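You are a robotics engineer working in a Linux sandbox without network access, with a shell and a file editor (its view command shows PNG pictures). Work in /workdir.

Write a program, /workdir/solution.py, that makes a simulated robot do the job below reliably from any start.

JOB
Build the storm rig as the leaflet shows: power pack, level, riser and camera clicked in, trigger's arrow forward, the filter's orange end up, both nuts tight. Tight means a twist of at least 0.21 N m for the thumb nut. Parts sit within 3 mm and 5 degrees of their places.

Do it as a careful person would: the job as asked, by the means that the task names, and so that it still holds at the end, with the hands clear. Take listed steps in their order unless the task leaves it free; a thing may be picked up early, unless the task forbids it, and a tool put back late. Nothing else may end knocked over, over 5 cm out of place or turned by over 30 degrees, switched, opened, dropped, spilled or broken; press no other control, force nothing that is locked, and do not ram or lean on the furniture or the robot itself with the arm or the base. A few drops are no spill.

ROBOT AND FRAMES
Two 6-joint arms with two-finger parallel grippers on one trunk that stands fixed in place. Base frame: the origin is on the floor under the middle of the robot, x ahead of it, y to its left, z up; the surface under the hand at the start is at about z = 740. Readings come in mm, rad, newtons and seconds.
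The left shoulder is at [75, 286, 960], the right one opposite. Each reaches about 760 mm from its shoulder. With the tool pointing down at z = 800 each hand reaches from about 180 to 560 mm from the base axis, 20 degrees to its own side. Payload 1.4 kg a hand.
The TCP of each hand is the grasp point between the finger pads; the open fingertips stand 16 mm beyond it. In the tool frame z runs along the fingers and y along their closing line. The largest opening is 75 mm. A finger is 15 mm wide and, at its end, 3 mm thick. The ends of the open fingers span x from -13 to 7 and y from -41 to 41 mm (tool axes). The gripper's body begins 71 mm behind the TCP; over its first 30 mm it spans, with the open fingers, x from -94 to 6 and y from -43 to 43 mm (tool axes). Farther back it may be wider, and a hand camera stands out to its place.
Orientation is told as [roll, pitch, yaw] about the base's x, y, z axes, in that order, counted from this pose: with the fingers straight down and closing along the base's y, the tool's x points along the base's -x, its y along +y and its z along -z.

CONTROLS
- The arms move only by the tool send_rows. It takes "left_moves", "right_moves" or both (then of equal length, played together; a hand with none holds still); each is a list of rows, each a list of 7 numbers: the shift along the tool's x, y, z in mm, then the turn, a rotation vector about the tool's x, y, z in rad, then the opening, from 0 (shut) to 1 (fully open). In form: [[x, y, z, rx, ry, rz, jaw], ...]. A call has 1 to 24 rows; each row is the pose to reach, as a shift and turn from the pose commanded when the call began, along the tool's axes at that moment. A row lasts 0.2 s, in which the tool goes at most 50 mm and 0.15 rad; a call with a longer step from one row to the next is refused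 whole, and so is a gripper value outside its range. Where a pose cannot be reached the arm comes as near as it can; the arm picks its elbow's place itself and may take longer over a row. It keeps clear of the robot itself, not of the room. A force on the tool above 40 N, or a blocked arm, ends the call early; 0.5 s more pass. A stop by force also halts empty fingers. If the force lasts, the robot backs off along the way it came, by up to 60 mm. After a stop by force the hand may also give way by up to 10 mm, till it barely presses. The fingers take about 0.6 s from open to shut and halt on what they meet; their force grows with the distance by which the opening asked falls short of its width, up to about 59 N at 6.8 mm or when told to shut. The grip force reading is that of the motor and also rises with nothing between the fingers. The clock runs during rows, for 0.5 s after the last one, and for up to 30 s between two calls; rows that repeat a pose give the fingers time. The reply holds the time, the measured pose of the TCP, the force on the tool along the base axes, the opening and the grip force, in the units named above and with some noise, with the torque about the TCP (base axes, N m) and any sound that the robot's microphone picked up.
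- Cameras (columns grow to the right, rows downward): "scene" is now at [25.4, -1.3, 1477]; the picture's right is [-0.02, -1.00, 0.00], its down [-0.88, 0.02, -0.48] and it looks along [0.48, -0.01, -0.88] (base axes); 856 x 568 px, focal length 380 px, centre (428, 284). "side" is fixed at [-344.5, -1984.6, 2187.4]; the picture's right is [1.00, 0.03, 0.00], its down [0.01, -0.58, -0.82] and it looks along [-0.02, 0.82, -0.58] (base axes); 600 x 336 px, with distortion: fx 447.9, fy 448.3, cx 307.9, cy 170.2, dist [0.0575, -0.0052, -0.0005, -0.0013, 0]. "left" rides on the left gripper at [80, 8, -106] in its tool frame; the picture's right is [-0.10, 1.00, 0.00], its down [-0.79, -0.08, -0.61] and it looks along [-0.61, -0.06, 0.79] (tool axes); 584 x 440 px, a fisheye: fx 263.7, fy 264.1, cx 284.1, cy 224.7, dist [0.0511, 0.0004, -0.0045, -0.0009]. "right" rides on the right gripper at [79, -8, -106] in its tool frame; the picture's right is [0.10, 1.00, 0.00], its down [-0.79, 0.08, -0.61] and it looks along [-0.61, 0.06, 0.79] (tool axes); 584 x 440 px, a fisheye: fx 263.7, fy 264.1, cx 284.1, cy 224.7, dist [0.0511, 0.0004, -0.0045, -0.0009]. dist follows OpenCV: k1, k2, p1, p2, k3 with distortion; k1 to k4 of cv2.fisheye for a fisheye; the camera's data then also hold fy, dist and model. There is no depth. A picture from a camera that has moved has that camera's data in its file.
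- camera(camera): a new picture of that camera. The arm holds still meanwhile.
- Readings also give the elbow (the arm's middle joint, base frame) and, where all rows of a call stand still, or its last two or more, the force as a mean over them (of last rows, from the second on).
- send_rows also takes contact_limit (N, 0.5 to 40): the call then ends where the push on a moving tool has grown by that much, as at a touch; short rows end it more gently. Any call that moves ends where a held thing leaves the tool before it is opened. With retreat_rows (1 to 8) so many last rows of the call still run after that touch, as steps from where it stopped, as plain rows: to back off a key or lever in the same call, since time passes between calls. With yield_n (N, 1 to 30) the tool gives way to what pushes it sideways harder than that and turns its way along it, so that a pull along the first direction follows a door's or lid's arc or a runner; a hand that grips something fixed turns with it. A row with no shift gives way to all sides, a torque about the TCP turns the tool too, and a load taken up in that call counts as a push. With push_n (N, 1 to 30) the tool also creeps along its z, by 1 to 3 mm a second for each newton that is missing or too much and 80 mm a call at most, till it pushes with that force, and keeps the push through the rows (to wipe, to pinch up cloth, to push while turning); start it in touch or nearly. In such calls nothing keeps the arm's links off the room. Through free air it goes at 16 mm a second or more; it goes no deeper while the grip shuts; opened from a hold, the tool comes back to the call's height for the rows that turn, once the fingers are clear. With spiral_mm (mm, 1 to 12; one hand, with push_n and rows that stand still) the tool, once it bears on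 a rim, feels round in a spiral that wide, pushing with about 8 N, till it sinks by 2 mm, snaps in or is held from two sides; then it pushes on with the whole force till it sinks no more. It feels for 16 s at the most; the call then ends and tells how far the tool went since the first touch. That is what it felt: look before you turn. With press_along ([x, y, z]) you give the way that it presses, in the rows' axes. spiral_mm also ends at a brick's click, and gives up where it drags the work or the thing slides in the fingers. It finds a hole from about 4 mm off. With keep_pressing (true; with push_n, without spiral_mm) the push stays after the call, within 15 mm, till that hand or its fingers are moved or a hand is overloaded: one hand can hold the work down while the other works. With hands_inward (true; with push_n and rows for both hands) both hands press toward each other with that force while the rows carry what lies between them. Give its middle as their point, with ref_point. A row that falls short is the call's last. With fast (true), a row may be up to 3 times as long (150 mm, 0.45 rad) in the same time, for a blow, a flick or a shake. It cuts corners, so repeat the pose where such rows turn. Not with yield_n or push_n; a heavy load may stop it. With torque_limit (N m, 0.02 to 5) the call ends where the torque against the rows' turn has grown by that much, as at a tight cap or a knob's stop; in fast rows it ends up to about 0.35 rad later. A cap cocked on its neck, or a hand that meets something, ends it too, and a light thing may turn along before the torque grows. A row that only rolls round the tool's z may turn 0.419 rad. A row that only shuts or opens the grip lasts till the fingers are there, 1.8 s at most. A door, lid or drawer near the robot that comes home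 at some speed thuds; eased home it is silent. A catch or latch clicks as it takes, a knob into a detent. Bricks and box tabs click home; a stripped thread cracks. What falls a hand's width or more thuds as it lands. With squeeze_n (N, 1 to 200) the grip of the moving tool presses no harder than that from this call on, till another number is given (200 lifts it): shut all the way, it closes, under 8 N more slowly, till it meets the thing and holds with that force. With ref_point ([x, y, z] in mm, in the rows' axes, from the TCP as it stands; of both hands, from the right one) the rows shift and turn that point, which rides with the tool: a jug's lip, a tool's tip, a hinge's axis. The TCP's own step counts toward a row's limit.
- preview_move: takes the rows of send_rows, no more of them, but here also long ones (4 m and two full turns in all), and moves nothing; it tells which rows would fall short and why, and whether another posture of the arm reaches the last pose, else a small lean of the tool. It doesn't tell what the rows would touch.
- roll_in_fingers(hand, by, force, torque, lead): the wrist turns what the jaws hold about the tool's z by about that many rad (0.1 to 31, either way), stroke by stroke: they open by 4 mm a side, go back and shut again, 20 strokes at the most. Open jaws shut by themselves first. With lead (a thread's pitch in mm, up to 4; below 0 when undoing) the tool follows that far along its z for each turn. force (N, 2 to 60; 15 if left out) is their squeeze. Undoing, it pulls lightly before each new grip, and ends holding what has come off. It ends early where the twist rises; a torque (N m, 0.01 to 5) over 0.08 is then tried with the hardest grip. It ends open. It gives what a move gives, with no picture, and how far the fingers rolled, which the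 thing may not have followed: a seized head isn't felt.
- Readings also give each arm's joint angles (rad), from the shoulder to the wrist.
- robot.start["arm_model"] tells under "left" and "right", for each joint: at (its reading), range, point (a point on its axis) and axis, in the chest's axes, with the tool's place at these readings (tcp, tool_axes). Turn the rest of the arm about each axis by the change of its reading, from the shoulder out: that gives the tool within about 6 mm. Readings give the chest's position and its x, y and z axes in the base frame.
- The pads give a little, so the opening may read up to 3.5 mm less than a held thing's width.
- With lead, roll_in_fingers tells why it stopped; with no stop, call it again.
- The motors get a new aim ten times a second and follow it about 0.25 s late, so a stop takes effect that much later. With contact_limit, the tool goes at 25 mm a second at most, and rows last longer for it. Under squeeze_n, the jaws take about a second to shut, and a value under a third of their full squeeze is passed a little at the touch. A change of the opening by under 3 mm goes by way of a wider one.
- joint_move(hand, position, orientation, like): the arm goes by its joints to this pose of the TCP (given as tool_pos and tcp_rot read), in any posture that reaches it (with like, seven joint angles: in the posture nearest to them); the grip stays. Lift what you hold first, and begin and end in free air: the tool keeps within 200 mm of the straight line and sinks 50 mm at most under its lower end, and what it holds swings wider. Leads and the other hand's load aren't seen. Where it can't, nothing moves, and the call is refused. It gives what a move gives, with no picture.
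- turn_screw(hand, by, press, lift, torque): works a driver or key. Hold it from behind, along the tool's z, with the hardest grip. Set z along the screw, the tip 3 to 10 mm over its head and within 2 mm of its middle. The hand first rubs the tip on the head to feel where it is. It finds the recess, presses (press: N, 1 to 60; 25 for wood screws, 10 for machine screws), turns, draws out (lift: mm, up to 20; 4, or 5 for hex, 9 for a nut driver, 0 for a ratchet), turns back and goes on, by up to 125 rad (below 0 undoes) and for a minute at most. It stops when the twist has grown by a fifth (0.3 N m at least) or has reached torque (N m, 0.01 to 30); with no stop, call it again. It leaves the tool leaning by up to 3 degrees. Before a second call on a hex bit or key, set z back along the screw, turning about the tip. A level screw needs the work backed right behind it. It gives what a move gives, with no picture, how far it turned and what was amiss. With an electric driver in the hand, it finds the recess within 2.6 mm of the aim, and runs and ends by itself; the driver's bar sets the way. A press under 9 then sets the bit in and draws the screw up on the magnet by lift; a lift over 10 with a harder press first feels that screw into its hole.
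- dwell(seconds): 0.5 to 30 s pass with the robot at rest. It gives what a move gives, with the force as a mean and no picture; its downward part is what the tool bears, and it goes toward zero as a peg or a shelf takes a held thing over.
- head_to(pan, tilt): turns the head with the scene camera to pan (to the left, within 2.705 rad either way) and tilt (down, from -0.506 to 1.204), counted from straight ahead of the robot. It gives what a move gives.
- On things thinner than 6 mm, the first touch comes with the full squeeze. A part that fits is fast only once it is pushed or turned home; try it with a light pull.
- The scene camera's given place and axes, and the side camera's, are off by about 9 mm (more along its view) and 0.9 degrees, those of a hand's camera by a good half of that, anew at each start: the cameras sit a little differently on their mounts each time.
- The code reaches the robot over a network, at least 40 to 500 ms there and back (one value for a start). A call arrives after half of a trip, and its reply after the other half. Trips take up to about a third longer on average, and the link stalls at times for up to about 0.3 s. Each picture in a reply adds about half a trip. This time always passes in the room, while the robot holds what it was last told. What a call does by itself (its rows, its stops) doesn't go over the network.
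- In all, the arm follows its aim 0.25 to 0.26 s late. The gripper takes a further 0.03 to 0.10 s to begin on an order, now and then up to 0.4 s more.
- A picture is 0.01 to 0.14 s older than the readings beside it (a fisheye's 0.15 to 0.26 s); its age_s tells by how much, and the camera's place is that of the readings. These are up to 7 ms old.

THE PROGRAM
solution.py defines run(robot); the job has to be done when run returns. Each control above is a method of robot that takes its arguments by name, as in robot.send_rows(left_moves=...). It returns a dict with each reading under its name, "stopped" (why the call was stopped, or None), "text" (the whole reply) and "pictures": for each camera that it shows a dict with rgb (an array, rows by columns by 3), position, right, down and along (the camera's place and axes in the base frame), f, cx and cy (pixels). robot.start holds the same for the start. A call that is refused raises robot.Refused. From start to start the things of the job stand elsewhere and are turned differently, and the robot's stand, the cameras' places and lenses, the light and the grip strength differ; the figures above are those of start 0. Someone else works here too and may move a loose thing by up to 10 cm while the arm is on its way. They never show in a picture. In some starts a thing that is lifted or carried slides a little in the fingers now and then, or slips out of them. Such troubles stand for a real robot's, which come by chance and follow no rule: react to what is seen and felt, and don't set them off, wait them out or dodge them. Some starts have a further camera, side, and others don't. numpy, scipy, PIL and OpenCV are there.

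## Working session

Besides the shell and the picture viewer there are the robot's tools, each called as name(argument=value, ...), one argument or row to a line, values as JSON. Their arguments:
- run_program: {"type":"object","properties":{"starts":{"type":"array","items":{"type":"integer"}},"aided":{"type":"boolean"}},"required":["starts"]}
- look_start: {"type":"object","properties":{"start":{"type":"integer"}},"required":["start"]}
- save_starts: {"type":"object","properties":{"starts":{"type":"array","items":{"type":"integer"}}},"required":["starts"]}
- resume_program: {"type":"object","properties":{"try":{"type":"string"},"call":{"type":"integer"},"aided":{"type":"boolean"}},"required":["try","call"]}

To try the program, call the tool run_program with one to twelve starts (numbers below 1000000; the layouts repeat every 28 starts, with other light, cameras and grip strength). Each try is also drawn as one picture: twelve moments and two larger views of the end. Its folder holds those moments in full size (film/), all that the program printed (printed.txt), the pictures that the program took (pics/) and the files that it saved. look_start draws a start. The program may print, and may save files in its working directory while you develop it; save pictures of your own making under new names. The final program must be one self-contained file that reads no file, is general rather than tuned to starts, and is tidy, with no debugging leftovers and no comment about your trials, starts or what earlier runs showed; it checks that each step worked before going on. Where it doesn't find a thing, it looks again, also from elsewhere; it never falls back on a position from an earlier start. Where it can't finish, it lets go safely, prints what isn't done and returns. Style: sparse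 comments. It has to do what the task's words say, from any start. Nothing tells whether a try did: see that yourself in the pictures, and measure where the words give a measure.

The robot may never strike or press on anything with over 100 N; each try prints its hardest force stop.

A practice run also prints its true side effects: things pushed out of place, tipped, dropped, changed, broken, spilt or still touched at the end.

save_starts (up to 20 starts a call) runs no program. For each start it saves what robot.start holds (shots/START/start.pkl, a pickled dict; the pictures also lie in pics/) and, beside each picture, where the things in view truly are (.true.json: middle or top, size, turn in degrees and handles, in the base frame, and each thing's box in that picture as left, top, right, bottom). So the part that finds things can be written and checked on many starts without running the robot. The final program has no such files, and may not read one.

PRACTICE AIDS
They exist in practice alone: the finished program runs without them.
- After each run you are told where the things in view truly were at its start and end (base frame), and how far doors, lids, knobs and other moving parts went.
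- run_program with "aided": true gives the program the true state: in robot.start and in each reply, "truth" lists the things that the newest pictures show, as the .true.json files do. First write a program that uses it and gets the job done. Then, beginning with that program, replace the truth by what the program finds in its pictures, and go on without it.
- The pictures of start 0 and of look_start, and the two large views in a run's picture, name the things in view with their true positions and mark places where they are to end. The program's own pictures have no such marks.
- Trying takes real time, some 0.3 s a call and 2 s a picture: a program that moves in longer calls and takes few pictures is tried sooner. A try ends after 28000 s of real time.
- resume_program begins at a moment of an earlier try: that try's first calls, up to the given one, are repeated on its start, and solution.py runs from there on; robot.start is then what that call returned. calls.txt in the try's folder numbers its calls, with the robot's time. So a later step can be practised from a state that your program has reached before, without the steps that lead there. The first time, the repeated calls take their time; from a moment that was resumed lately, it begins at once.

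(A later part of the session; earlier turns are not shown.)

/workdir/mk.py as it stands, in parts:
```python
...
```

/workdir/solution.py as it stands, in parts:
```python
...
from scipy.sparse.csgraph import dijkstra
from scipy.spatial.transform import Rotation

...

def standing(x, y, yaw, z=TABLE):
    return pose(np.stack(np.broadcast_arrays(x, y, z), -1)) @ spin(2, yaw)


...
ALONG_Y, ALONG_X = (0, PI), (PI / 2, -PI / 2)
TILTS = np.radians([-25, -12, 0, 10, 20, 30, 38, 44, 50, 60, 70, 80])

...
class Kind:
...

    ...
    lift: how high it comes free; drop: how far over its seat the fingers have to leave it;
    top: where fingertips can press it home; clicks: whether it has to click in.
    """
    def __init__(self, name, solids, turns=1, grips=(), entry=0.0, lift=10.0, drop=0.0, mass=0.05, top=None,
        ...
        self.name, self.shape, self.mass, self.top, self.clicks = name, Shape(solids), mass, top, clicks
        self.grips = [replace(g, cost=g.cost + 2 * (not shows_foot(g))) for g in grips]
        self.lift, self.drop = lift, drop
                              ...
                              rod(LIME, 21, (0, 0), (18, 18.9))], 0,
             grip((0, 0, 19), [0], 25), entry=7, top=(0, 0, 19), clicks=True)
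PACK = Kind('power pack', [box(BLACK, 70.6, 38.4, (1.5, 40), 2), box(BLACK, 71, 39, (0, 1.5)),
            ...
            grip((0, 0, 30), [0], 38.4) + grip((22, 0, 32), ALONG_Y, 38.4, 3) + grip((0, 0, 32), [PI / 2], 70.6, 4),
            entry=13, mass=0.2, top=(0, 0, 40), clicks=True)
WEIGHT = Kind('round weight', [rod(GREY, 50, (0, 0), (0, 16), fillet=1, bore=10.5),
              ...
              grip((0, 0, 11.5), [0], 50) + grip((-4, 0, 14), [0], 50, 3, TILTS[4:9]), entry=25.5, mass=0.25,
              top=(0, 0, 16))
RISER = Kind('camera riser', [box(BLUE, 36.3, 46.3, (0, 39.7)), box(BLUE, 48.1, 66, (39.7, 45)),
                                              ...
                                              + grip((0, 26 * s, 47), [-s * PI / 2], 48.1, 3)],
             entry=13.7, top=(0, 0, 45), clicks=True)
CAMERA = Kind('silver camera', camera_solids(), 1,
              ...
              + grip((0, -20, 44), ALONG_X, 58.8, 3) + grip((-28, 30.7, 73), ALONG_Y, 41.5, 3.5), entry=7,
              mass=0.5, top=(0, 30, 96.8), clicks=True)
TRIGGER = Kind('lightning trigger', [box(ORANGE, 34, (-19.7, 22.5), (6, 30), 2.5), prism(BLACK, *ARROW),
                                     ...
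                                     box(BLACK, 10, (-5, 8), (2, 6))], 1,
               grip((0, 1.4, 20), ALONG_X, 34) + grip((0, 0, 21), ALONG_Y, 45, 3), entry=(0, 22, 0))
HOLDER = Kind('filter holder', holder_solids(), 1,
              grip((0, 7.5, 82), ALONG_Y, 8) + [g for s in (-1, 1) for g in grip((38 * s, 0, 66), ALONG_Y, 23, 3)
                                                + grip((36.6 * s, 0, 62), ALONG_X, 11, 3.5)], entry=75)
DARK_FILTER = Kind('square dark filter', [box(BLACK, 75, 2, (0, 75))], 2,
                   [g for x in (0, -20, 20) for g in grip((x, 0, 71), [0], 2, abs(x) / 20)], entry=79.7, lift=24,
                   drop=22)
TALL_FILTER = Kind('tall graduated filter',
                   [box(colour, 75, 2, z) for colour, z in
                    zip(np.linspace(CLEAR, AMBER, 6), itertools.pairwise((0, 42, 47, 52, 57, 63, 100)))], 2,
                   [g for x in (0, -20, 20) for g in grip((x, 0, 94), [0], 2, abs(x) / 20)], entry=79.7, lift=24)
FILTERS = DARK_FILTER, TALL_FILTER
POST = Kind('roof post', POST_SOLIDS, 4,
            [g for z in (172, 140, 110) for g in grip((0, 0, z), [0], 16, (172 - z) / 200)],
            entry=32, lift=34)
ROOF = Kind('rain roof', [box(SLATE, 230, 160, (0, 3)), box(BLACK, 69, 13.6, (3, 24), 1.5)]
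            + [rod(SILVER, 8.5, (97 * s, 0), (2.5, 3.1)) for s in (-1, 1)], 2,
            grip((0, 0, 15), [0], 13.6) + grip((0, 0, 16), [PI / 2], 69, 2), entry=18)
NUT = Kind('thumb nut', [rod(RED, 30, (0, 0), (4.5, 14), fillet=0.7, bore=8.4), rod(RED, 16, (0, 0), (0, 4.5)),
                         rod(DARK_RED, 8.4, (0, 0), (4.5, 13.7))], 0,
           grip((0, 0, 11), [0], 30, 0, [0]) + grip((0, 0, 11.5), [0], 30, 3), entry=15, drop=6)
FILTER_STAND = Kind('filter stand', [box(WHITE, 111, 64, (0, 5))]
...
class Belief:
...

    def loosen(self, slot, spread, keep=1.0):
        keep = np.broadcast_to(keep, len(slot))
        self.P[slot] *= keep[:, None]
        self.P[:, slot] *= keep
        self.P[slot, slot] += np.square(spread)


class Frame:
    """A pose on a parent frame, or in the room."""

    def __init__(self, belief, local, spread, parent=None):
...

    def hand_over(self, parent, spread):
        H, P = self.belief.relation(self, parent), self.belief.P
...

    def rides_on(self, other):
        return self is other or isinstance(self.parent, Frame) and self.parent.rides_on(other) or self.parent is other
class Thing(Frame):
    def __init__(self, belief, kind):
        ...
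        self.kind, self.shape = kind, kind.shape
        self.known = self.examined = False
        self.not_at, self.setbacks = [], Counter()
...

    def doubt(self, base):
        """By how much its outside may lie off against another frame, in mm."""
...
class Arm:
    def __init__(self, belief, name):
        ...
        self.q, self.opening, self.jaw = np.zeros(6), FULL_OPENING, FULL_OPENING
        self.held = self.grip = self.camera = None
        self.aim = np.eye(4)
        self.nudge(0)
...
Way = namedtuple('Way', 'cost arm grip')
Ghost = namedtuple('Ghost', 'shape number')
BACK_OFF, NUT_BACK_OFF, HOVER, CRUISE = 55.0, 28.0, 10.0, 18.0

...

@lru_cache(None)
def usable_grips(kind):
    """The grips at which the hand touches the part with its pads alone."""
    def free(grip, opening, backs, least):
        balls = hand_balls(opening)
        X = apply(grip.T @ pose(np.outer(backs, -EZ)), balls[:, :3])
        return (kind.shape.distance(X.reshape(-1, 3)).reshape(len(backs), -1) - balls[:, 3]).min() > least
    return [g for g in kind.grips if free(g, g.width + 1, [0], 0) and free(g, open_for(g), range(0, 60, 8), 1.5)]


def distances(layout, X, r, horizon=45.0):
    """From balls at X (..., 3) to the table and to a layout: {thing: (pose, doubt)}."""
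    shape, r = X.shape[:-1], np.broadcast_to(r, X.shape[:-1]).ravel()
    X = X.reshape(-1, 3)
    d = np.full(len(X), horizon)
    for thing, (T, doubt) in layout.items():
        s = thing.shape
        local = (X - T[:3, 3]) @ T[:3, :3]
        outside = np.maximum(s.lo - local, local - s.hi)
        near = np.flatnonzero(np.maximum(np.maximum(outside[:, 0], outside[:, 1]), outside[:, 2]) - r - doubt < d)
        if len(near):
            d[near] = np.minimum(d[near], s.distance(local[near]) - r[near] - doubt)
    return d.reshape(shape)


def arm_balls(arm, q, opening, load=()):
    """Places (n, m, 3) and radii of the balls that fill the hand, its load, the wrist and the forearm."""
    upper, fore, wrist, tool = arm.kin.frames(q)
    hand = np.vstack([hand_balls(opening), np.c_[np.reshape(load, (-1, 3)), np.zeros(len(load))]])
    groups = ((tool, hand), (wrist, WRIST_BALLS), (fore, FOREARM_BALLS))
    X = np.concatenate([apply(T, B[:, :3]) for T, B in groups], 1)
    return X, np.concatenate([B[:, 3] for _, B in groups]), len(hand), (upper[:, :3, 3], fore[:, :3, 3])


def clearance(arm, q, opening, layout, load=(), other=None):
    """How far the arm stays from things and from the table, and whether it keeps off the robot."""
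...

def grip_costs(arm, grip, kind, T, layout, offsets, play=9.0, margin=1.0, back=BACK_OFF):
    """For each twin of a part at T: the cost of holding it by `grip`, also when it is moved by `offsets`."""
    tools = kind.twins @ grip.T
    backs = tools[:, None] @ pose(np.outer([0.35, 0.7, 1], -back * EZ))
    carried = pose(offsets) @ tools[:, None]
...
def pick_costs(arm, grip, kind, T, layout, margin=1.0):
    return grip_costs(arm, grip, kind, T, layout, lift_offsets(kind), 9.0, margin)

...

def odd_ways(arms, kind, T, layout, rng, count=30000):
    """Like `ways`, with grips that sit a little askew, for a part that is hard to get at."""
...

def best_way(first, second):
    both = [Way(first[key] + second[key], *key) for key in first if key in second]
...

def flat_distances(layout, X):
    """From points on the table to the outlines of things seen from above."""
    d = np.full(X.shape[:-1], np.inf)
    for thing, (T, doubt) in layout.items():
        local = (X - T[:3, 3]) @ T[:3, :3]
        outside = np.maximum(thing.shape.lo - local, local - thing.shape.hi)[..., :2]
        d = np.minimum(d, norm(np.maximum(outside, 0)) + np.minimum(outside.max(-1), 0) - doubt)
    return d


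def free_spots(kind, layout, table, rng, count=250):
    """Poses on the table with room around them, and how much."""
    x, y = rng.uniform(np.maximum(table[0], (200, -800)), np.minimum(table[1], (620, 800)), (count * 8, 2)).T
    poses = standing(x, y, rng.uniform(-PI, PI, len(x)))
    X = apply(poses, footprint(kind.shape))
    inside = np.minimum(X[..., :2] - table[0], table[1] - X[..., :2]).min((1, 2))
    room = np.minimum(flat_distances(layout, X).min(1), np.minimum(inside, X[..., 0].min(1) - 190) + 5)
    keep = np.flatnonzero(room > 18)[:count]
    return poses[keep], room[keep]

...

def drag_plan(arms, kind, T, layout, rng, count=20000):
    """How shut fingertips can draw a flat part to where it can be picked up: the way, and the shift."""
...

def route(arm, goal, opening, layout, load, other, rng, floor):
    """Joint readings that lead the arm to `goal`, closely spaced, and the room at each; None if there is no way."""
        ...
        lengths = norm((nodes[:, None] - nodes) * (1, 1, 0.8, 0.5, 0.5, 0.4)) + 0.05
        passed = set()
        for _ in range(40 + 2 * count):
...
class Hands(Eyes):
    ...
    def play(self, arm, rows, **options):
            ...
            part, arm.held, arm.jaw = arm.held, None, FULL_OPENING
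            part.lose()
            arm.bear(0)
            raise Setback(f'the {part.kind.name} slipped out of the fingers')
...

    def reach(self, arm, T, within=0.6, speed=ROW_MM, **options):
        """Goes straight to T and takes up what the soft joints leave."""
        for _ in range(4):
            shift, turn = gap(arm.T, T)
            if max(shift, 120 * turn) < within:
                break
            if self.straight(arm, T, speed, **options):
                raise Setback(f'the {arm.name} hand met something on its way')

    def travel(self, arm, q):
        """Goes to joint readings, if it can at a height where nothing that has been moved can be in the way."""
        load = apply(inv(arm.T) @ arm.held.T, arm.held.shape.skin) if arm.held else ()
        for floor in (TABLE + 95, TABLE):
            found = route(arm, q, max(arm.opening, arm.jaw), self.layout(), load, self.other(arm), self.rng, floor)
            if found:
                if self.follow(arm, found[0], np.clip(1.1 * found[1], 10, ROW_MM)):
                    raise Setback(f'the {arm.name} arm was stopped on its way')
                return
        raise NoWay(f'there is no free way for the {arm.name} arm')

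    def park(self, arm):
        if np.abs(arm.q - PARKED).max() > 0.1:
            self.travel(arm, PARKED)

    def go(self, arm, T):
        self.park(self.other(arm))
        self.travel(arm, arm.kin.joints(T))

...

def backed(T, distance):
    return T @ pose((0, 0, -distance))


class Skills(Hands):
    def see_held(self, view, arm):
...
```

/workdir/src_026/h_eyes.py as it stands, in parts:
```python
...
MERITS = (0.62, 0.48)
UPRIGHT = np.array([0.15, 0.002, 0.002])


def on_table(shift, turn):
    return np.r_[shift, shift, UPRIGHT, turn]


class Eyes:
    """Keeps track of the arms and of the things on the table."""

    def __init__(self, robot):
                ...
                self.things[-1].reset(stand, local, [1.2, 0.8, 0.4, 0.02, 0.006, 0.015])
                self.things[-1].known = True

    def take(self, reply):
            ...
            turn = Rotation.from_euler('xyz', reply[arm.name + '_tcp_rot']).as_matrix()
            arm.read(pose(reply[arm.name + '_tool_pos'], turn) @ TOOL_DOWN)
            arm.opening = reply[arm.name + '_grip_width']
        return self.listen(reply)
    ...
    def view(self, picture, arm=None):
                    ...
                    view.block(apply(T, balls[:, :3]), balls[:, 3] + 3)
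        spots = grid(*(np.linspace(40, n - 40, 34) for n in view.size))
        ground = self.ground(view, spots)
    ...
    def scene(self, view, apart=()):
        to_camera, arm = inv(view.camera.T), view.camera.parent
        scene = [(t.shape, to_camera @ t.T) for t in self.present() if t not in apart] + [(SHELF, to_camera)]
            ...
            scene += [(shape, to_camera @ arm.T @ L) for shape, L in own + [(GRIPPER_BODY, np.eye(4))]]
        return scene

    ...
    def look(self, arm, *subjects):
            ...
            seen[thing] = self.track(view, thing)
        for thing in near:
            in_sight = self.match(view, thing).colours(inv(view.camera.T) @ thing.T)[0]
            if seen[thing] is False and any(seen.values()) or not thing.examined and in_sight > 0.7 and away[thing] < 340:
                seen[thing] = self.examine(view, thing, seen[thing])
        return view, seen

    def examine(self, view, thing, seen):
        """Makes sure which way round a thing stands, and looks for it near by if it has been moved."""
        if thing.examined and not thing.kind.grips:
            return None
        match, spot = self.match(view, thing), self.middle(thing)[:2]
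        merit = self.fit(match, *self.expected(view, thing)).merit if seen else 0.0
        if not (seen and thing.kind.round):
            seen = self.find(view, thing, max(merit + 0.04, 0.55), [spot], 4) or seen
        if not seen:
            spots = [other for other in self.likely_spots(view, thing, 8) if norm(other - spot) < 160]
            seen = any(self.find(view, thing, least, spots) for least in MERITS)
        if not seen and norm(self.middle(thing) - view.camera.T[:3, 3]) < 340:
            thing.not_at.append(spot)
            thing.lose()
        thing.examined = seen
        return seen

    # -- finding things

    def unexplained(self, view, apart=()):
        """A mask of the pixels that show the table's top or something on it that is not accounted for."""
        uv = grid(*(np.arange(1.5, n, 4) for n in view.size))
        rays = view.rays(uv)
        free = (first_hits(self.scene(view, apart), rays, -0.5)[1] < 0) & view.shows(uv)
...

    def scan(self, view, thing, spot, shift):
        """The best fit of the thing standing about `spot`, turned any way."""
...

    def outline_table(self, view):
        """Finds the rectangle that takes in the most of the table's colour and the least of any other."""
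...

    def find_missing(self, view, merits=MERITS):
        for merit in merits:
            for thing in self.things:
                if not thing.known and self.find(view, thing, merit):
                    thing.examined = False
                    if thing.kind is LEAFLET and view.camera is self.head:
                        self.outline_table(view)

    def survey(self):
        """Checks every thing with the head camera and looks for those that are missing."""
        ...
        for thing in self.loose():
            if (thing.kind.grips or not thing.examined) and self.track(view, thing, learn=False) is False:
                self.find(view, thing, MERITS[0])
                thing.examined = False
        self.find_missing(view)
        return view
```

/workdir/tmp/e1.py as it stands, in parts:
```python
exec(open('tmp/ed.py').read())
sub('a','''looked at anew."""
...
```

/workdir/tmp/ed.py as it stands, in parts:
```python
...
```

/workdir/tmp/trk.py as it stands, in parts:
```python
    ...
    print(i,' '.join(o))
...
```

View /workdir/tmp/m.png

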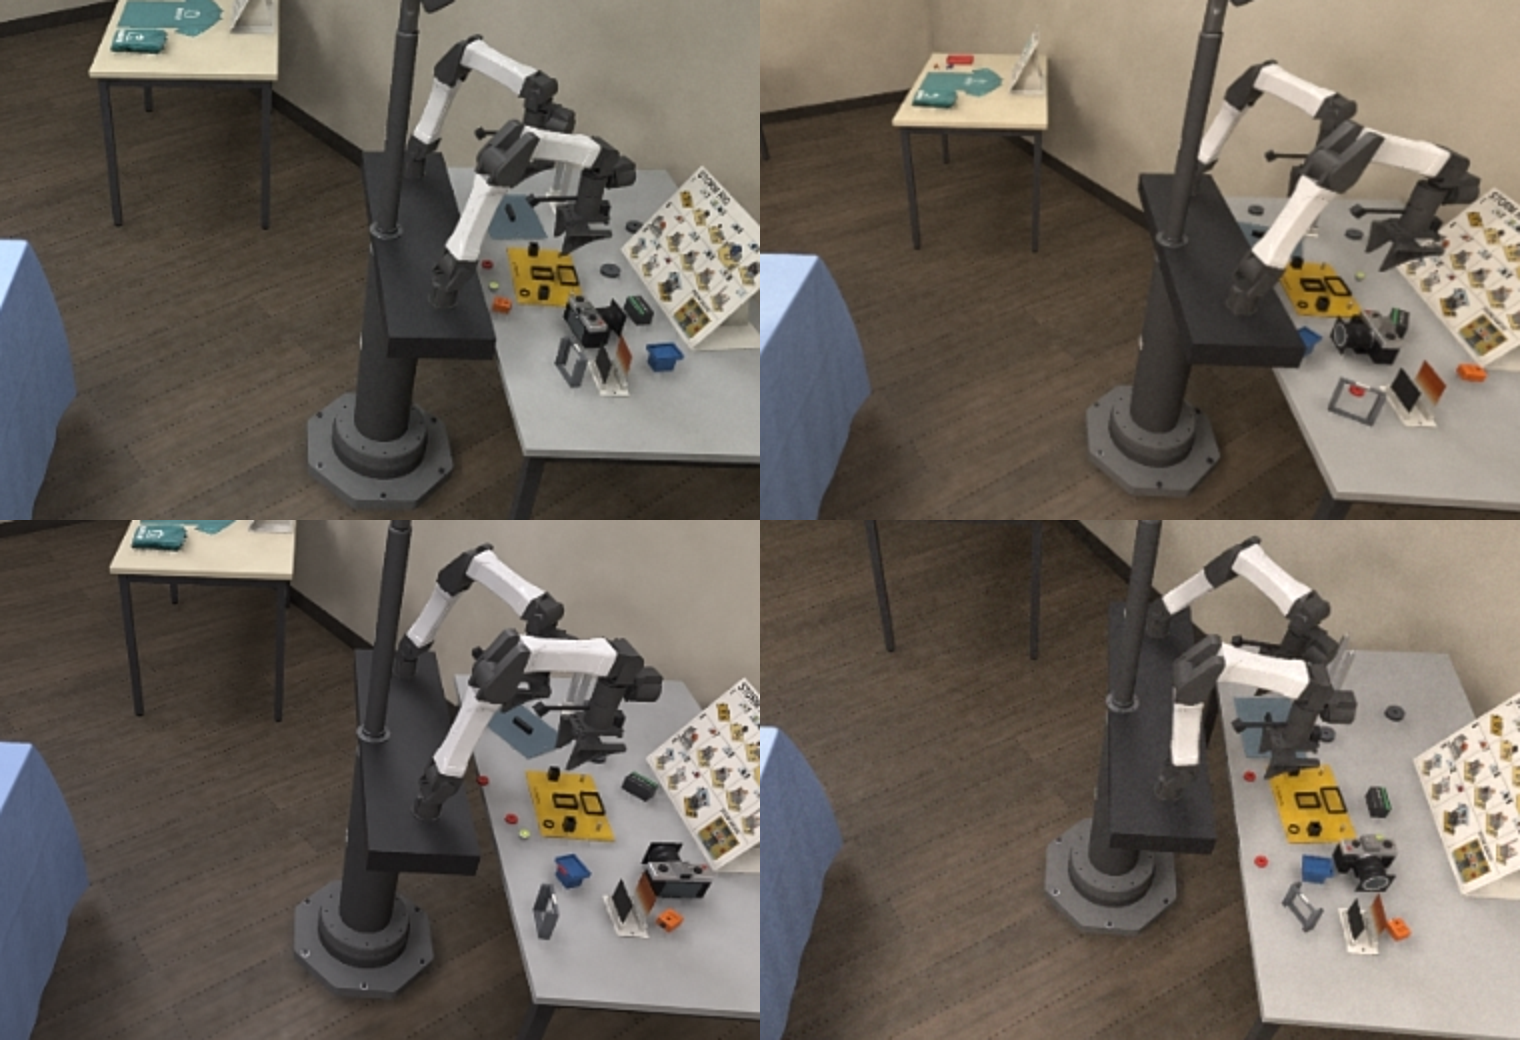

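```bash
cd /workdir && cat > tmp/p1.py <<'EOF'
exec(open('tmp/ed.py').read())
# ---- geometry / shapes
sub('a','from scipy.spatial.transform','from scipy.spatial.distance import cdist\nfrom scipy.spatial.transform')
sub('a','''def standing(''','''def backed(T, distance):
    return T @ pose(np.multiply.outer(distance, -EZ))


def standing(''')
sub('j','''def backed(T, distance):
    return T @ pose((0, 0, -distance))


''','')
s=open('src/b_shape.py').read().rstrip('\n')+'''

    def lying(self, bearing, angle):
        """Its pose on level ground, over the origin, when the side at this bearing and angle from -z is down."""
        T, rims = spin(1, angle) @ spin(2, -bearing), self.edges[self.edges[:, 6:9].any(1)]
        return pose(-np.r_[apply(T, self.middle)[:2], (apply(T, rims[:, :3])[:, 2] - rims[:, 12]).min()]) @ T


class Balls:
    """A union of balls (x, y, z, radius), as an obstacle."""

    def __init__(self, balls):
        self.X, self.r = balls[:, :3], balls[:, 3]
        self.lo, self.hi = (self.X - self.r[:, None]).min(0), (self.X + self.r[:, None]).max(0)

    def distance(self, X):
        return (cdist(X, self.X) - self.r).min(1)


'''
open('src/b_shape.py','w').write(s)
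# ---- parts
between('c','    top: where fingertips can press','        self.grips = [replace','''    top: where fingertips can press it home; clicks: whether it has to click in;
    falls: how it can lie after a fall, in degrees as for Shape.lying.
    """

    def __init__(self, name, solids, turns=1, grips=(), entry=0.0, lift=10.0, drop=0.0, mass=0.05, top=None,
                 clicks=False, falls=()):
        self.name, self.shape, self.mass, self.top, self.clicks = name, Shape(solids), mass, top, clicks
        self.rests = [self.shape.lying(*np.radians(fall)) for fall in falls]
''')
sub('c','''TILTS = np.radians''','''ENDS, SIDES, FLAT = [(0, 0), (0, 180)], [(0, 90), (180, 90), (90, 90), (-90, 90)], [(90, 90)]
TILTS = np.radians''')
sub('c','entry=7, top=(0, 0, 19), clicks=True)','entry=7, top=(0, 0, 19), clicks=True, falls=[*ENDS, (0, 62), (0, 90)])')
sub('c','top=(0, 0, 40), clicks=True)','top=(0, 0, 40), clicks=True, falls=ENDS + SIDES)')
sub('c','top=(0, 0, 16))','top=(0, 0, 16), falls=[(0, 0), (0, 90)])')
sub('c','top=(0, 0, 45), clicks=True)','top=(0, 0, 45), clicks=True, falls=[*ENDS, (0, 76), (180, 81), (90, 76), (-90, 76)])')
sub('c','top=(0, 30, 96.8), clicks=True)','top=(0, 30, 96.8), clicks=True,\n              falls=[(0, 0), *SIDES, (-90, 166), (-23, 90), (-150, 90)])')
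sub('c','entry=(0, 22, 0))','entry=(0, 22, 0),\n               falls=[*ENDS, *SIDES, (0, 37), (180, 37)])')
sub('c','ALONG_X, 11, 3.5)], entry=75)','ALONG_X, 11, 3.5)], entry=75,\n              top=(0, 7.5, 83), falls=ENDS + SIDES)')
sub('c','drop=22)','drop=22, falls=FLAT)')
sub('c','entry=79.7, lift=24)\nFILTERS','entry=79.7, lift=24,\n                   top=(0, 0, 100), falls=FLAT)\nFILTERS')
sub('c','entry=32, lift=34)','entry=32, lift=34, top=(0, 0, 204), falls=FLAT)\nRACKED = *FILTERS, POST')
sub('c','69, 2), entry=18)','69, 2), entry=18, falls=ENDS)')
sub('c','entry=15, drop=6)','entry=15, drop=6,\n           falls=[*ENDS, (0, 90)])')
# ---- belief
between('f','    def loosen(','\n\nclass Frame','''    def loosen(self, slot, spread, keep=1.0):
        """`spread` holds standard deviations, or a matrix with one column for each source of doubt."""
        keep, root = np.broadcast_to(keep, len(slot)), np.diag(spread) if np.ndim(spread) == 1 else spread
        self.P[slot] *= keep[:, None]
        self.P[:, slot] *= keep
        self.P[np.ix_(slot, slot)] += root @ root.T
''')
between('f','    def hand_over(','    def rides_on','')
between('f','        self.known = self.examined = False','    def doubt','''        self.known = self.examined = self.fallen = False
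        self.misses, self.not_at, self.haunts, self.setbacks = 0, [], [], Counter()

    def lose(self, fallen=False):
        self.reset(None, self.T, np.zeros(6))
        self.known, self.misses = False, 0
        self.fallen |= fallen

''')
sub('f','''        self.held = self.grip = self.camera = None
''','''        self.held = self.grip = self.camera = self.source = None
''')
# ---- planning
between('g','def clearance(','def grip_costs','''def body(arm, q, opening):
    """An arm as a layout."""
    links = UPPER_BALLS, FOREARM_BALLS, WRIST_BALLS, hand_balls(opening)
    return {Ghost(Balls(balls), 0): place for balls, place in zip(links, zip(arm.kin.frames(q), (20, 20, 15, 0)))}


def clearance(arm, q, opening, layout, load=()):
    """How far the arm stays from things and from the table, and whether it keeps off the robot."""
    X, r, hand, upper_arm = arm_balls(arm, q, opening, load)
    things, table = distances(layout, X, r).min(1), (X[..., 2] - r).min(1) - TABLE
    own = [SHELF.distance(X.reshape(-1, 3)).reshape(X.shape[:2]) - r - 9,
           segment_distance(X, (-60, 0, 800), (-60, 0, 1600)) - r - 60,
           segment_distance(X[:, :hand], *upper_arm) - r[:hand] - 38]
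    own += [segment_distance(X[:, :hand + 1], (60, y, 860), (60, y, 958)) - r[:hand + 1] - 72 for y in (-300, 300)]
    return things, table, np.min([d.min(1) for d in own], 0)


''')
sub('g','''    backs = tools[:, None] @ pose(np.outer([0.35, 0.7, 1], -back * EZ))''','''    backs = backed(tools[:, None], back * np.array([0.35, 0.7, 1]))''')
sub('g','X = apply(grip.T @ pose(np.outer(backs, -EZ)), balls[:, :3])','X = apply(backed(grip.T, np.array(backs)), balls[:, :3])')
sub('g','grip_costs(arm, grip, kind, T, layout, lift_offsets(kind), 9.0, margin)','grip_costs(arm, grip, kind, T, layout, lift_offsets(kind) @ T[:3, :3], 9.0, margin)')
between('g','def odd_ways(','def best_way','''@lru_cache(None)
def any_grips(kind, count=1500):
    """Grips from all sides, each across one of the part's solids."""
    shape, rng, grips = kind.shape, np.random.default_rng(0), []
    sizes = np.sort(shape.halves, 1)[:, 1:].prod(1)
    for i in rng.choice(len(sizes), count, p=sizes / sizes.sum()):
        half, axis = shape.halves[i], rng.integers(3)
        point = rng.uniform(-half, half) * (np.arange(3) != axis) * (EZ if shape.radii[i] and axis < 2 else 1)
        T = (inv(shape.to_blocks[i]) @ spin(2, rng.uniform(-PI, PI) * (shape.radii[i] > 0))
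             @ pose(point, np.roll(np.eye(3), axis - 1, 0)) @ spin(2, PI * rng.integers(2)) @ spin(1, rng.uniform(-PI, PI)))
        grip = Grip(backed(T, 8), 2 * half[axis], False, 4 + (0.01 + 0.2 * kind.mass) * norm(T[:3, 3] - shape.middle))
        if grip.width < 68 and pinches(kind, grip):
            grips.append(grip)
    return grips


def odd_ways(arms, kind, T, layout, rng, count=30000):
    """Like `ways`, with grips from any side and a little askew, for a part that is hard to get at."""
    bases, found = usable_grips(kind) + any_grips(kind), {}
    base = rng.integers(len(bases), size=count)
    wobble = rng.uniform(-1, 1, (count, 6)) * rng.uniform(size=(count, 1)) ** 0.5
    tools = backed(backed(rng.choice(kind.twins, count) @ np.array([grip.T for grip in bases])[base], -8)
                   @ twist(wobble * (8, 0, 4, 0.15, 0.35, 0.2)), 8)
    extra = np.maximum(4, [grip.cost for grip in bases])[base] + 1.5 * norm(wobble[:, [0, 3, 5]])
    for arm in arms:
        index, cost = roomy(arm, T @ tools, min(open_for(grip) for grip in kind.grips), layout)
        grips = (Grip(tools[i], bases[base[i]].width, False, extra[i]) for i in index[np.argsort(cost + extra[index])])
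        for grip in itertools.islice((grip for grip in grips if pinches(kind, grip)), 60):
            found[arm, grip] = pick_costs(arm, grip, kind, T, layout).min()
    return {key: cost for key, cost in found.items() if np.isfinite(cost)}


''')
between('g','def flat_distances(','def free_spots','''def flat_distances(layout, X):
    """From points to the outlines of things, as seen from above."""
    d = np.full(X.shape[:-1], np.inf)
    for thing, (T, doubt) in layout.items():
        x, y, _ = T[:3, np.abs(T[2, :3]).argmin()]
        axes = spin(2, np.arctan2(y, x))[:3, :2]
        own, local = apply(T, thing.shape.skin) @ axes, X @ axes
        outside = np.maximum(own.min(0) - local, local - own.max(0))
        d = np.minimum(d, norm(np.maximum(outside, 0)) + np.minimum(outside.max(-1), 0) - doubt)
    return d


def fall_risk(X, layout, table):
    """How badly a part would land if it slipped at these points."""
    beyond = np.maximum(table[0] - X[..., :2], X[..., :2] - table[1]).max(-1)
    return (X[..., 2] - TABLE) / 50 + 3 * (flat_distances(layout, X) < 15) + np.clip(12 + beyond / 5, 0, 25)


''')
sub('g','def drag_plan(','''def hand_gap(give, take):
    """How far two hands stay apart while one closes in on a part and the other then leaves it."""
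    def between(staying, moving):
        near, far = Balls(hand_balls(staying.width)), hand_balls(open_for(moving))
        X = apply(inv(staying.T) @ backed(moving.T, np.array([0, 10, 25, BACK_OFF])), far[:, :3])
        return (near.distance(X.reshape(-1, 3)).reshape(4, -1) - far[:, 3]).min()
    return min(between(give, take), between(take, give))


def meeting(kind, first, second, layout, table, rng, count=3000):
    """How one of the `first` ways can pass a part to one of the `second` in the air; None if none can."""
    poses = pose(rng.uniform((250, -220, TABLE + 60), (520, 220, TABLE + 320), (count, 3)),
                 Rotation.from_quat(rng.normal(size=(count, 4))).as_matrix())
    risk, poses = 0.4 * fall_risk(poses[:, :3, 3], layout, table), poses @ pose(-kind.shape.middle)
    layout = {thing: (T, doubt + 12) for thing, (T, doubt) in layout.items()}
    pairs = [(first[a] + second[b], a, b, twin) for a in first for b in second if a[0] is not b[0]
             for twin in kind.twins[rng.permutation(len(kind.twins))[:6]]]
    found, tried = [], 0
    for k in np.argsort([pair[0] + rng.uniform(0, 4) for pair in pairs])[:1500]:
        cost, (giver, give), (taker, take), twin = pairs[k]
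        hold = replace(take, T=twin @ take.T)
        apart = hand_gap(give, hold)
        if apart < HANDS_APART:
            continue
        q, p = (arm.kin.joints(poses[:, None] @ backed(grip.T, np.array([0, 0.5, 1]) * BACK_OFF))
                for arm, grip in ((giver, give), (taker, hold)))
        room = np.minimum(joint_room(q), joint_room(p)).min(1)
        costs = cost + 20 / apart + np.where(room > 0.12, risk + 3 * np.clip(1 - room / 0.4, 0, 1) ** 2, np.inf)
        load = apply(inv(give.T), kind.shape.skin)
        for i in np.argsort(costs)[:min(12, np.isfinite(costs).sum())]:
            mine = clearance(giver, q[i], open_for(give), {**layout, **body(taker, p[i, 0], take.width)}, load)
            yours = clearance(taker, p[i], open_for(take), {**layout, **body(giver, q[i, 0], give.width)})
            if (np.min([mine, yours], (0, 2)) > (HANDS_APART - 2, 20, 10)).all():
                found.append(Meeting(costs[i], Way(costs[i], giver, give), Way(0, taker, take), hold.T, poses[i]))
                break
        tried += 1
        if len(found) >= 8 or tried >= 60:
            break
    return min(found, key=lambda plan: plan.cost, default=None)


def drag_plan(''')
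sub('g',"Ghost = namedtuple","Meeting = namedtuple('Meeting', 'cost give take hold T')\nGhost = namedtuple")
sub('g','BACK_OFF, NUT_BACK_OFF, HOVER, CRUISE = 55.0, 28.0, 10.0, 18.0','BACK_OFF, NUT_BACK_OFF, HOVER, CRUISE, HANDS_APART = 55.0, 28.0, 10.0, 18.0, 6.0')
between('g','def route(','        passed = set()','''def waypoints(arm, ends, count, rng):
    """Joint readings through which a way between two ends may lead."""
    A, B = arm.kin.frames(ends)[3]
    lifted = [raised(backed(T, back), height)
              for T in (A, B) for back, height in ((0, 12), (0, 30), (0, 70), (0, 130), (50, 0), (90, 40))]
    mixed = ends[0] + rng.uniform(-0.15, 1.15, (count, 1)) * (ends[1] - ends[0])
    level = arm.kin.frames(mixed)[3]
    level[:, :2, 3] += rng.normal(size=(count, 2)) * 50
    level[:, 2, 3] = rng.uniform(min(A[2, 3], B[2, 3]), max(A[2, 3], B[2, 3]) + 40, count)
    mixed += rng.normal(size=(count, 6)) * 0.25 - rng.uniform(size=(count, 1)) * (0, 0.7, 0.3, -0.5, 0, 0)
    nodes = np.vstack([arm.kin.joints(np.vstack([lifted, level])), mixed])
    return nodes[joint_room(nodes) > 0.03]


def route(arm, goal, opening, layout, load, floor, risk, rng):
    """Joint readings that lead the arm to `goal`, closely spaced, and the room at each; None if there is no way."""
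    ends = np.array([arm.q, goal])
    tips = arm.kin.frames(ends)[3]

    def rooms(q):
        things, table, own = clearance(arm, q, opening, layout, load)
        return np.stack([things, table + TABLE - floor, own + CRUISE], 1)
    at_ends = rooms(ends)

    def fits(q):
        away = norm(arm.kin.frames(q)[3][:, None, :3, 3] - tips[:, :3, 3])
        needed = np.minimum(CRUISE, (at_ends - 1.5 + np.maximum(away - 10, 0)[..., None] * (0.25, 0.5, 0.25)).min(1))
        return (rooms(q) >= needed).all(1)

    for count in (50, 130) if len(load) else (0, 30, 120)[:2 if floor > TABLE else 3]:
        nodes = waypoints(arm, ends, count, rng)
        nodes = np.vstack([ends, nodes[fits(nodes)] if len(nodes) else nodes])
        lengths = norm((nodes[:, None] - nodes) * (1, 1, 0.8, 0.5, 0.5, 0.4)) + 0.05
        if len(load):
            X = apply(arm.kin.frames((nodes[:, None] + nodes) / 2)[3], load.mean(0))
            risks = risk(X)
            halves = norm(X - np.diagonal(X).T) * (risks + np.diagonal(risks)) / 600
            lengths += halves + halves.T
''')
EOF
python tmp/p1.py && cat > tmp/p2.py <<'EOF'
exec(open('tmp/ed.py').read())
# ---- eyes
between('h','def on_table(','\n\nclass Eyes','''def on_table(shift, turn):
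    return np.r_[shift, shift, UPRIGHT, turn]


def levelled(T, z=TABLE):
    return standing(T[0, 3], T[1, 3], yaw_of(T), z)
''')
sub('h','UPRIGHT = np.array([0.15, 0.002, 0.002])','''UPRIGHT = np.array([0.15, 0.002, 0.002])
ADRIFT = np.array([4, 4, 4, 0.1, 0.1, 0.1])
BETWEEN_VIEWS = np.diag(np.square([1.2, 1.2, 1.2, 0.01, 0.01, 0.01]))''')
sub('h','''                self.things[-1].known = True
''','''                self.things[-1].known, self.things[-1].rack = True, (stand, local)
''')
between('h','        if arm:\n            arm.read','        spots = grid(','''        if not arm:
            self.neck.local = told_pose(picture)
        view = View(picture, arm.camera if arm else self.head)
        for other in self.arms:
            links = UPPER_BALLS, FOREARM_BALLS, WRIST_BALLS, hand_balls(other.opening)
            for T, balls in zip(other.kin.frames(other.q), links[:0 if other is arm else 2 if other.held else 4]):
                view.block(apply(T, balls[:, :3]), balls[:, 3] + 3)
''')
between('h','        to_camera, arm = inv(view.camera.T)','        return scene','''        to_camera = inv(view.camera.T)
        scene = [(t.shape, to_camera @ t.T) for t in self.present() if t not in apart] + [(SHELF, to_camera)]
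        for arm in self.arms:
            if arm.held or arm.camera is view.camera:
                hand = fingers(FINGER_ROOTS, arm.opening) + ([] if arm in apart else fingers(FINGER_TIPS, arm.opening))
                scene += [(shape, to_camera @ arm.T @ L) for shape, L in hand + [(GRIPPER_BODY, np.eye(4))]]
''')
between('h','        for thing in near:\n            in_sight','    # -- finding things','''        for thing in near:
            in_sight = self.match(view, thing).colours(inv(view.camera.T) @ thing.T)[0]
            missed = seen[thing] is False and any(seen.values())
            if not thing.fallen and (missed or not thing.examined and in_sight > 0.7 and away[thing] < 340):
                seen[thing] = self.examine(view, thing, seen[thing])
            if seen[thing]:
                thing.misses = 0
        return view, seen

    def examine(self, view, thing, seen):
        """Makes sure which way round a thing stands, and looks for it near by if it has been moved."""
        if thing.examined and not thing.kind.grips:
            return None
        match, spot = self.match(view, thing), self.middle(thing)[:2]
        merit = self.fit(match, *self.expected(view, thing)).merit if seen else 0.0
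        if not (seen and thing.kind.round):
            seen = self.find(view, thing, max(merit + 0.04, 0.55), [spot], 4) or seen
        if not seen:
            spots = [other for other in self.likely_spots(view, thing, 8) if norm(other - spot) < 160]
            seen = any(self.find(view, thing, least, spots) for least in MERITS)
        if not seen and norm(self.middle(thing) - view.camera.T[:3, 3]) < 340:
            thing.misses += 1
            if not thing.examined or thing.misses > 1 and thing is not self.plate:
                thing.not_at.append(spot)
                thing.lose()
        thing.examined |= seen
        return seen

''')
between('h','    def scan(','    def outline_table','''    def scan(self, view, match, T, doubt, alike):
        """The best fit about the pose T, turned any way unless it looks alike from all sides."""
        M, seen = inv(view.camera.T) @ T, adjoint(inv(T)) @ view.camera.jacobian()
        count = 1 if alike else int(2 * PI / np.clip(6 / match.size(M), 0.13, 0.26)) + 1
        spread = seen @ self.belief.P @ seen.T + np.diag(np.square(doubt))
        return self.weighed(match, self.fit(match, M, spread, np.arange(count) * 2 * PI / count))

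    @staticmethod
    def weighed(match, fit):
        in_sight = match.colours(fit.M)[0]
        return fit._replace(merit=fit.merit * (0.7 + 0.3 * in_sight) * (in_sight > 0.35))

    def ruled_out(self, thing, T, merit):
        return merit < 0.7 and any(norm(apply(T, thing.shape.middle)[:2] - wrong) < 20 for wrong in thing.not_at)

    def find(self, view, thing, merit, spots=None, shift=None):
        """Looks for a thing that stands upright on the table."""
        match, shift, best = self.match(view, thing), shift or 4 + thing.shape.reach / 7, None
        for spot in self.likely_spots(view, thing, 5) if spots is None else spots:
            fit = self.scan(view, match, standing(*spot, 0) @ pose(-match.middle * (1, 1, 0)),
                            [shift, shift, 0.6, 0.006, 0.006, 0.15], thing.kind.round)
            if fit.merit > merit and not self.ruled_out(thing, view.camera.T @ fit.M, fit.merit):
                best, merit = fit, fit.merit
            if merit > 0.8:
                break
        if best is None:
            return False
        thing.reset(None, levelled(view.camera.T @ best.M), on_table(40, 0.3))
        thing.known, thing.misses = True, 0
        M, spread = self.expected(view, thing)
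        N, _, info = self.match(view, thing).refine(best.M, M, spread, (2,))
        self.accept(view, thing, Fit(N, M, spread, info, merit))
        return True

''')
between('h','    def find_missing(','    def survey(','''    def find_missing(self, view, merits=MERITS):
        for merit in merits:
            for thing in self.things:
                if not (thing.known or thing.fallen) and self.find(view, thing, merit):
                    thing.examined = False
                    if thing.kind is LEAFLET and view.camera is self.head:
                        self.outline_table(view)

''')
between('h','            if (thing.kind.grips or not thing.examined)','        self.find_missing(view)\n','''            if thing.fallen or thing.examined and not thing.kind.grips:
                continue
            if self.track(view, thing, learn=False) is False and self.find(view, thing, MERITS[0]):
                thing.examined = False
''')
s=open('src/h_eyes.py').read().rstrip('\n')+'''

    # -- finding what has fallen

    def odd_spots(self, view, thing, count):
        """Points on the table or on things, where the picture shows the thing's colours instead of theirs."""
        xs, ys = (np.arange(1.0, n, 3) for n in view.size)
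        uv, eye = grid(xs, ys), view.camera.T[:3, 3]
        depth, owner, colours, _ = first_hits(self.scene(view, [thing]), view.rays(uv), up=view.camera.T[2, :3])
        rays = view.rays(uv) @ view.camera.T[:3, :3].T
        depth = np.minimum(depth, (TABLE - eye[2]) / np.minimum(rays[:, 2], -0.01))
        X, tones = eye + depth[:, None] * rays, view.sample(uv, view.tones).reshape(len(xs), -1, 3)
        due = tone(np.where(owner[:, None] < 0, 1.0, colours)).reshape(tones.shape)
        odd = np.min([norm(tones - np.roll(due, shift, (0, 1))) for shift in grid([-1, 0, 1], [-1, 0, 1])], 0)
        own = np.max([likeness(tones, tone(shade * colour[:3])) for colour in np.unique(thing.shape.colours, axis=0)
                      for shade in (1, colour[3])], 0)
        sign = (own * np.clip(odd / 0.4 - 0.5, 0, 1)).ravel() * view.shows(uv) * (depth > 90)
        sign *= ((X[:, :2] > self.table[0]) & (X[:, :2] < self.table[1])).all(1)
        away = norm(X[:, :2] - self.middle(thing)[:2])
        blur = np.median(thing.shape.hi - thing.shape.lo) * view.f[0] / np.median(depth[np.argsort(away)[:50]]) / 9 + 0.5
        sign = cv2.GaussianBlur(sign.reshape(len(xs), -1), (0, 0), blur).ravel() / (1 + away / 200)
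        spots = []
        while len(spots) < count and sign.max() > 0.06:
            i = sign.argmax()
            spots.append(X[i] + rays[i] / min(rays[i, 2], -0.4) * np.min(thing.shape.hi - thing.shape.lo) / 2 * (1, 1, 0))
            sign[norm(uv - uv[i]) < 8 * blur] = 0
        return spots

    def lying_poses(self, view, thing, spots):
        """The ways in which a fallen thing may lie at these spots or at its haunts: (merit, pose, rest), best first."""
        others, shift, found = self.scene(view, [thing]), 3 + thing.shape.reach / 6, []
        for spot, rest in itertools.product(spots, thing.kind.rests):
            fit = self.scan(view, Match(view, [(thing.shape, rest)], others), pose(spot),
                            [shift, shift, 3, 0.04, 0.04, 0.15], thing.kind.round and abs(rest[2, 2]) > 0.99)
            found.append((fit.merit, view.camera.T @ fit.M @ rest, rest))
        for T in thing.haunts:
            match = self.match(view, thing)
            fit = self.weighed(match, self.fit(match, inv(view.camera.T) @ T, np.diag(ADRIFT ** 2)))
            found.append((fit.merit, view.camera.T @ fit.M, None))
        return sorted((item for item in found if not self.ruled_out(thing, item[1], item[0])), key=lambda item: -item[0])

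    def agree(self, sights, T, root):
        """Fits one pose to several pictures, each given as a match and the inverse of its camera's pose."""
        spread = root @ root.T
        for match, C in sights:
            fit = self.fit(match, C @ T, spread + BETWEEN_VIEWS)
            if fit.merit > 0.35:
                T, spread = inv(C) @ fit.M, np.linalg.inv(np.linalg.inv(fit.spread) + fit.info)
        fits = [self.fit(match, C @ T, BETWEEN_VIEWS) for match, C in sights]
        weights = [match.colours(fit.M)[0] + 0.05 for (match, _), fit in zip(sights, fits)]
        return np.average([fit.merit for fit in fits], weights=weights) * min(1, 0.6 + 0.3 * sum(weights)), T

    def decide(self, thing, sights, guesses):
        """Takes the guess at a fallen thing's pose that suits all the pictures best. False if none does."""
        options = []
        for _, T, rest in guesses:
            merit, T = self.agree(sights, T, np.diag(ADRIFT))
            options.append((merit - 0.05, T, np.diag(ADRIFT / 2), False))
            if rest is not None:
                z = min((TABLE, self.plate.T[2, 3] + 9), key=lambda z: abs((T @ inv(rest))[2, 3] - z))
                root = adjoint(inv(rest)) * on_table(3, 0.08)
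                merit, T = self.agree(sights, levelled(T @ inv(rest), z) @ rest, root)
                options.append((merit, levelled(T @ inv(rest), z) @ rest, root, z == TABLE and rest[2, 2] > 0.99))
        merit, T, root, upright = max(options, key=lambda option: option[0], default=(0, None, None, None))
        self.note('decide', thing.kind.name, [(round(o[0], 2), round(np.degrees(lean_of(o[1])))) for o in options])
        if merit > 0.42:
            thing.reset(None, T, root)
            thing.known, thing.examined, thing.fallen = True, True, not upright
        return thing.known


'''
open('src/h_eyes.py','w').write(s)
# ---- hands
sub('i','''            part.lose()
            arm.bear(0)''','''            part.lose(fallen=True)
            part.not_at.clear()
            arm.bear(0)''')
between('i','    def reach(','    def park(','''    def reach(self, arm, T, within=0.6, speed=ROW_MM, **options):
        """Goes straight to T and takes up what the soft joints leave."""
        for _ in range(3):
            shift, turn = gap(arm.T, T)
            if max(shift, 120 * turn) < within:
                break
            if self.straight(arm, T, speed, **options) and gap(arm.T, T)[0] > 3:
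                raise Setback(f'the {arm.name} hand met something on its way')

    def travel(self, arm, q):
        """Goes to joint readings: an empty hand high over anything that may have been moved, a load low."""
        other, things = self.other(arm), self.layout()
        layout = {**things, **body(other, other.q, other.opening), **({other.held: (other.held.T, 3)} if other.held else {})}
        load = apply(inv(arm.T) @ arm.held.T, arm.held.shape.skin) if arm.held else ()
        for floor in [TABLE + 6] if arm.held else [TABLE + 95, TABLE]:
            found = route(arm, q, max(arm.opening, arm.jaw), layout, load, floor,
                          lambda X: fall_risk(X, things, self.table), self.rng)
            if found:
                if self.follow(arm, found[0], np.clip(1.1 * found[1], 10, ROW_MM)):
                    raise Setback(f'the {arm.name} arm was stopped on its way')
                return
        raise NoWay(f'there is no free way for the {arm.name} arm')

''')
sub('i','''        self.park(self.other(arm))
        self.travel(arm, arm.kin.joints(T))''','''        if not self.other(arm).held:
            self.park(self.other(arm))
        self.travel(arm, arm.kin.joints(T))''')
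EOF
python tmp/p2.py && python mk.py && python -c "
exec(open('solution.py').read())
import time
for k in (LEVEL,PACK,WEIGHT,RISER,CAMERA,TRIGGER,HOLDER,DARK_FILTER,TALL_FILTER,POST,ROOF,NUT):
    t=time.time(); g=any_grips(k); print(k.name,len(g),Counter(round(x.width) for x in g),round(time.time()-t,1),[round(r[2,3],1) for r in k.rests])
"; cat tmp/mock.py
```

```text
bubble level 798 Counter({25: 434, 21: 339, 18: 25}) 0.4 [np.float64(0.0), np.float64(18.9), np.float64(7.7), np.float64(12.5)]
power pack 732 Counter({38: 465, 39: 239, 67: 28}) 0.3 [np.float64(0.0), np.float64(40.1), np.float64(35.5), np.float64(35.5), np.float64(19.5), np.float64(19.5)]
round weight 1427 Counter({50: 940, 16: 460, 15: 27}) 0.4 [np.float64(0.0), np.float64(25.0)]
camera riser 469 Counter({66: 307, 46: 69, 48: 53, 36: 40}) 0.5 [np.float64(0.0), np.float64(52.0), np.float64(17.6), np.float64(17.9), np.float64(22.5), np.float64(22.5)]
silver camera 56 Counter({42: 37, 40: 17, 36: 1, 2: 1}) 0.5 [np.float64(0.0), np.float64(61.5), np.float64(61.5), np.float64(52.0), np.float64(52.0), np.float64(88.4), np.float64(52.5), np.float64(56.3)]
lightning trigger 676 Counter({42: 342, 34: 297, 24: 37}) 0.4 [np.float64(0.0), np.float64(30.1), np.float64(17.0), np.float64(17.0), np.float64(22.5), np.float64(22.4), np.float64(5.4), np.float64(5.4)]
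filter holder 216 Counter({23: 104, 10: 61, 11: 27, 15: 10, 3: 7, 6: 6, 8: 1}) 0.5 [np.float64(0.0), np.float64(83.1), np.float64(42.0), np.float64(42.0), np.float64(11.5), np.float64(11.4)]
square dark filter 458 Counter({2: 458}) 0.2 [np.float64(1.0)]
tall graduated filter 408 Counter({2: 408}) 0.3 [np.float64(1.0)]
roof post 672 Counter({16: 660, 8: 12}) 0.3 [np.float64(8.0)]
rain roof 146 Counter({3: 143, 14: 3}) 0.3 [np.float64(0.0), np.float64(24.0)]
thumb nut 743 Counter({30: 715, 10: 28}) 0.4 [np.float64(0.0), np.float64(14.0), np.float64(15.0)]
"""no-vision mock: python tmp/mock.py layouts..."""
exec(open('dev.py').read())
import re
class Mock:
    class Refused(Exception): pass
    def __init__(s,st): s.start=st; s.r={k:v for k,v in st.items() if k!='pictures'}; s.n=0; s.rows=0; s.log=[]; s.pics=0
    def note(s,*a):
        if a[0] not in('state','mark','look','survey'): s.log.append(a)
    def send_rows(s,**kw):
        s.n+=1; h='left' if 'left_moves' in kw else 'right'; rows=np.array(kw[h+'_moves']); arm=s.E.arms[h=='right']; s.rows+=len(rows)
        P=twist(np.vstack([np.zeros(6),rows[:,:6]])); a,b=gap(P[:-1],P[1:])
        if a.max()>50 or b.max()>.15 or len(rows)>24: raise s.Refused(f'step {a.max()} {b.max()} {len(rows)}')
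        T=arm.told(arm.q)@P[-1]
        if 'contact_limit' in kw and arm.held and kw['contact_limit']<10: T=raised(T,2 if kw['contact_limit']==6 else 5) if arm.held.kind is not TRIGGER else T
        s.r[h+'_tool_pos']=T[:3,3]; s.r[h+'_tcp_rot']=Rotation.from_matrix((T@TOOL_DOWN)[:3,:3]).as_euler('xyz')
        w=rows[-1,6]*75; s.r[h+'_grip_width']=w if w>0 or not arm.grip else arm.grip.width-.5
        return {**s.r,'stopped':None,'text':'',**({'heard':'snap'} if 'push_n' in kw else {})}
    def roll_in_fingers(s,**kw): return {**s.r,'stopped':'twist','text':''}
def world(s):
    f=f'tmp/world{s}.pkl'; st=pickle.load(open(f'shots/{s}/start.pkl','rb')); R=Mock(st)
    if not os.path.exists(f):
        E=Builder(R); from_truth(E,truth_of(s),.5); v=E.view(st['pictures']['scene'])
        for t in E.loose(): E.track(v,t)
        E.outline_table(v); E.find(v,E.things[2],.3); E.outline_table(v); from_truth(E,truth_of(s),.5); E.belief.P*=0.02
        open(f,'wb').write(freeze(E))
    E=R.E=thaw(open(f,'rb').read(),R)
    for a in E.arms: a.nudge(Kinematics.MEAN-a.kin.values)
    for t in E.things: t.examined=True; t.setbacks=Counter()
    return E,R
class Seen(dict):
    def __missing__(s,k): return True
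def look(s,arm,*a):
    s.robot.pics+=1
    for t in dict.fromkeys([*s.loose(),*a]):
        if norm(s.middle(t)-arm.camera.T[:3,3])<330+2*t.shape.reach: s.belief.measure(s.belief.relation(t,arm.camera),np.zeros(6),[.8,.8,.8,.01,.01,.01])
    return None,Seen()
def why(E,step):
    K=STEPS[step][0]; base,at,*_=E.seat_of(step)
    for part in E.present():
        if part.kind is K and part not in E.fitted.values():
            for tag,T,lay,offs,play in (('pick',part.T,without(E.layout(part),part),lift_offsets(K),9),('seat',base.T@at,without(E.layout(base),part),seat_offsets(K),4)):
                ok=0; best=-9; blk={}
                for arm in E.arms:
                    for g in usable_grips(K):
                        if np.isfinite(grip_costs(arm,g,K,T,lay,offs,play).min()): ok+=1; continue
                        rm=joint_room(arm.kin.joints(T@pose(offs)@(K.twins@g.T)[:,None])).min(1).max(); best=max(best,rm)
                        if np.isfinite(grip_costs(arm,g,K,T,{},offs,play).min()):
                            b=tuple(sorted({short(t) for t in lay if not np.isfinite(grip_costs(arm,g,K,T,{t:lay[t]},offs,play).min())})); blk[b]=blk.get(b,0)+1
                if not ok: E.note('PRINT',f'  {tag} at {T[:2,3].round()} yaw {np.degrees(yaw_of(T)):.0f} dist {min(norm(T[:2,3]-(60,y)) for y in (-300,300)):.0f} room {best:.2f} {blk}')
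def screw(s,nut,seat):
    y=max((s.stroke_range(arm,nut,usable_grips(NUT)[0]) for arm in s.arms),key=len); s.note('span',np.ptp(y) if len(y) else 0); nut.local=seat.at
Skills.screw=screw; Skills.see_held=lambda *a:True; Eyes.look=look; Eyes.survey=lambda s:None; Builder.search=lambda s:None
for s in map(int,sys.argv[1:]):
    E,R=world(s); t0=time.time(); out=[]; pr=print; print=lambda *a:R.note('PRINT',*a)
    miss=[short(t) for t in E.things if not t.known]
    try:
        E.attempt=None; E.swing_clear(); E.persist(E.place_plate)
        for step in range(len(STEPS)):
            if STEPS[step][0] is NUT and sum(t.kind is NUT and t.known and t not in E.fitted.values() for t in E.things)==0: continue
            E.persist(E.do_step,step,tries=4)
    except Setback as e:
        open(f'tmp/fail{s}.pkl','wb').write(freeze(E))
        why(E,len(E.fitted))
    print=pr
    for l in R.log:
        if l[0]=='plate': out.append(f'({l[1][0]:.0f},{l[1][1]:.0f},{l[2]:.0f})->({l[3][0]:.0f},{l[3][1]:.0f},{l[4]:.0f})'+''.join('~'+n.split()[-1][:4] for n in l[5]))
        if l[0]=='step': out.append(l[2].split()[-1][:3]+f':{l[3][0]}{l[4]:.0f}'+(f'[{l[5]:.0f}]' if l[5]>6 else '')+'>'*l[6])
        if l[0] in('aside','drag'): out.append({'aside':'~','drag':'DRAG'}[l[0]]+l[1].split()[-1][:4]+'X'*(l[2] is None))
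        if l[0]=='span': out.append(f'<{l[1]:.1f}>')
        if l[0]=='PRINT': out.append('\n    !!'+l[1])
    print(s,miss or '',' '.join(out),f'| {R.n}c {R.rows}r {R.pics}p {time.time()-t0:.0f}s',flush=True)
```

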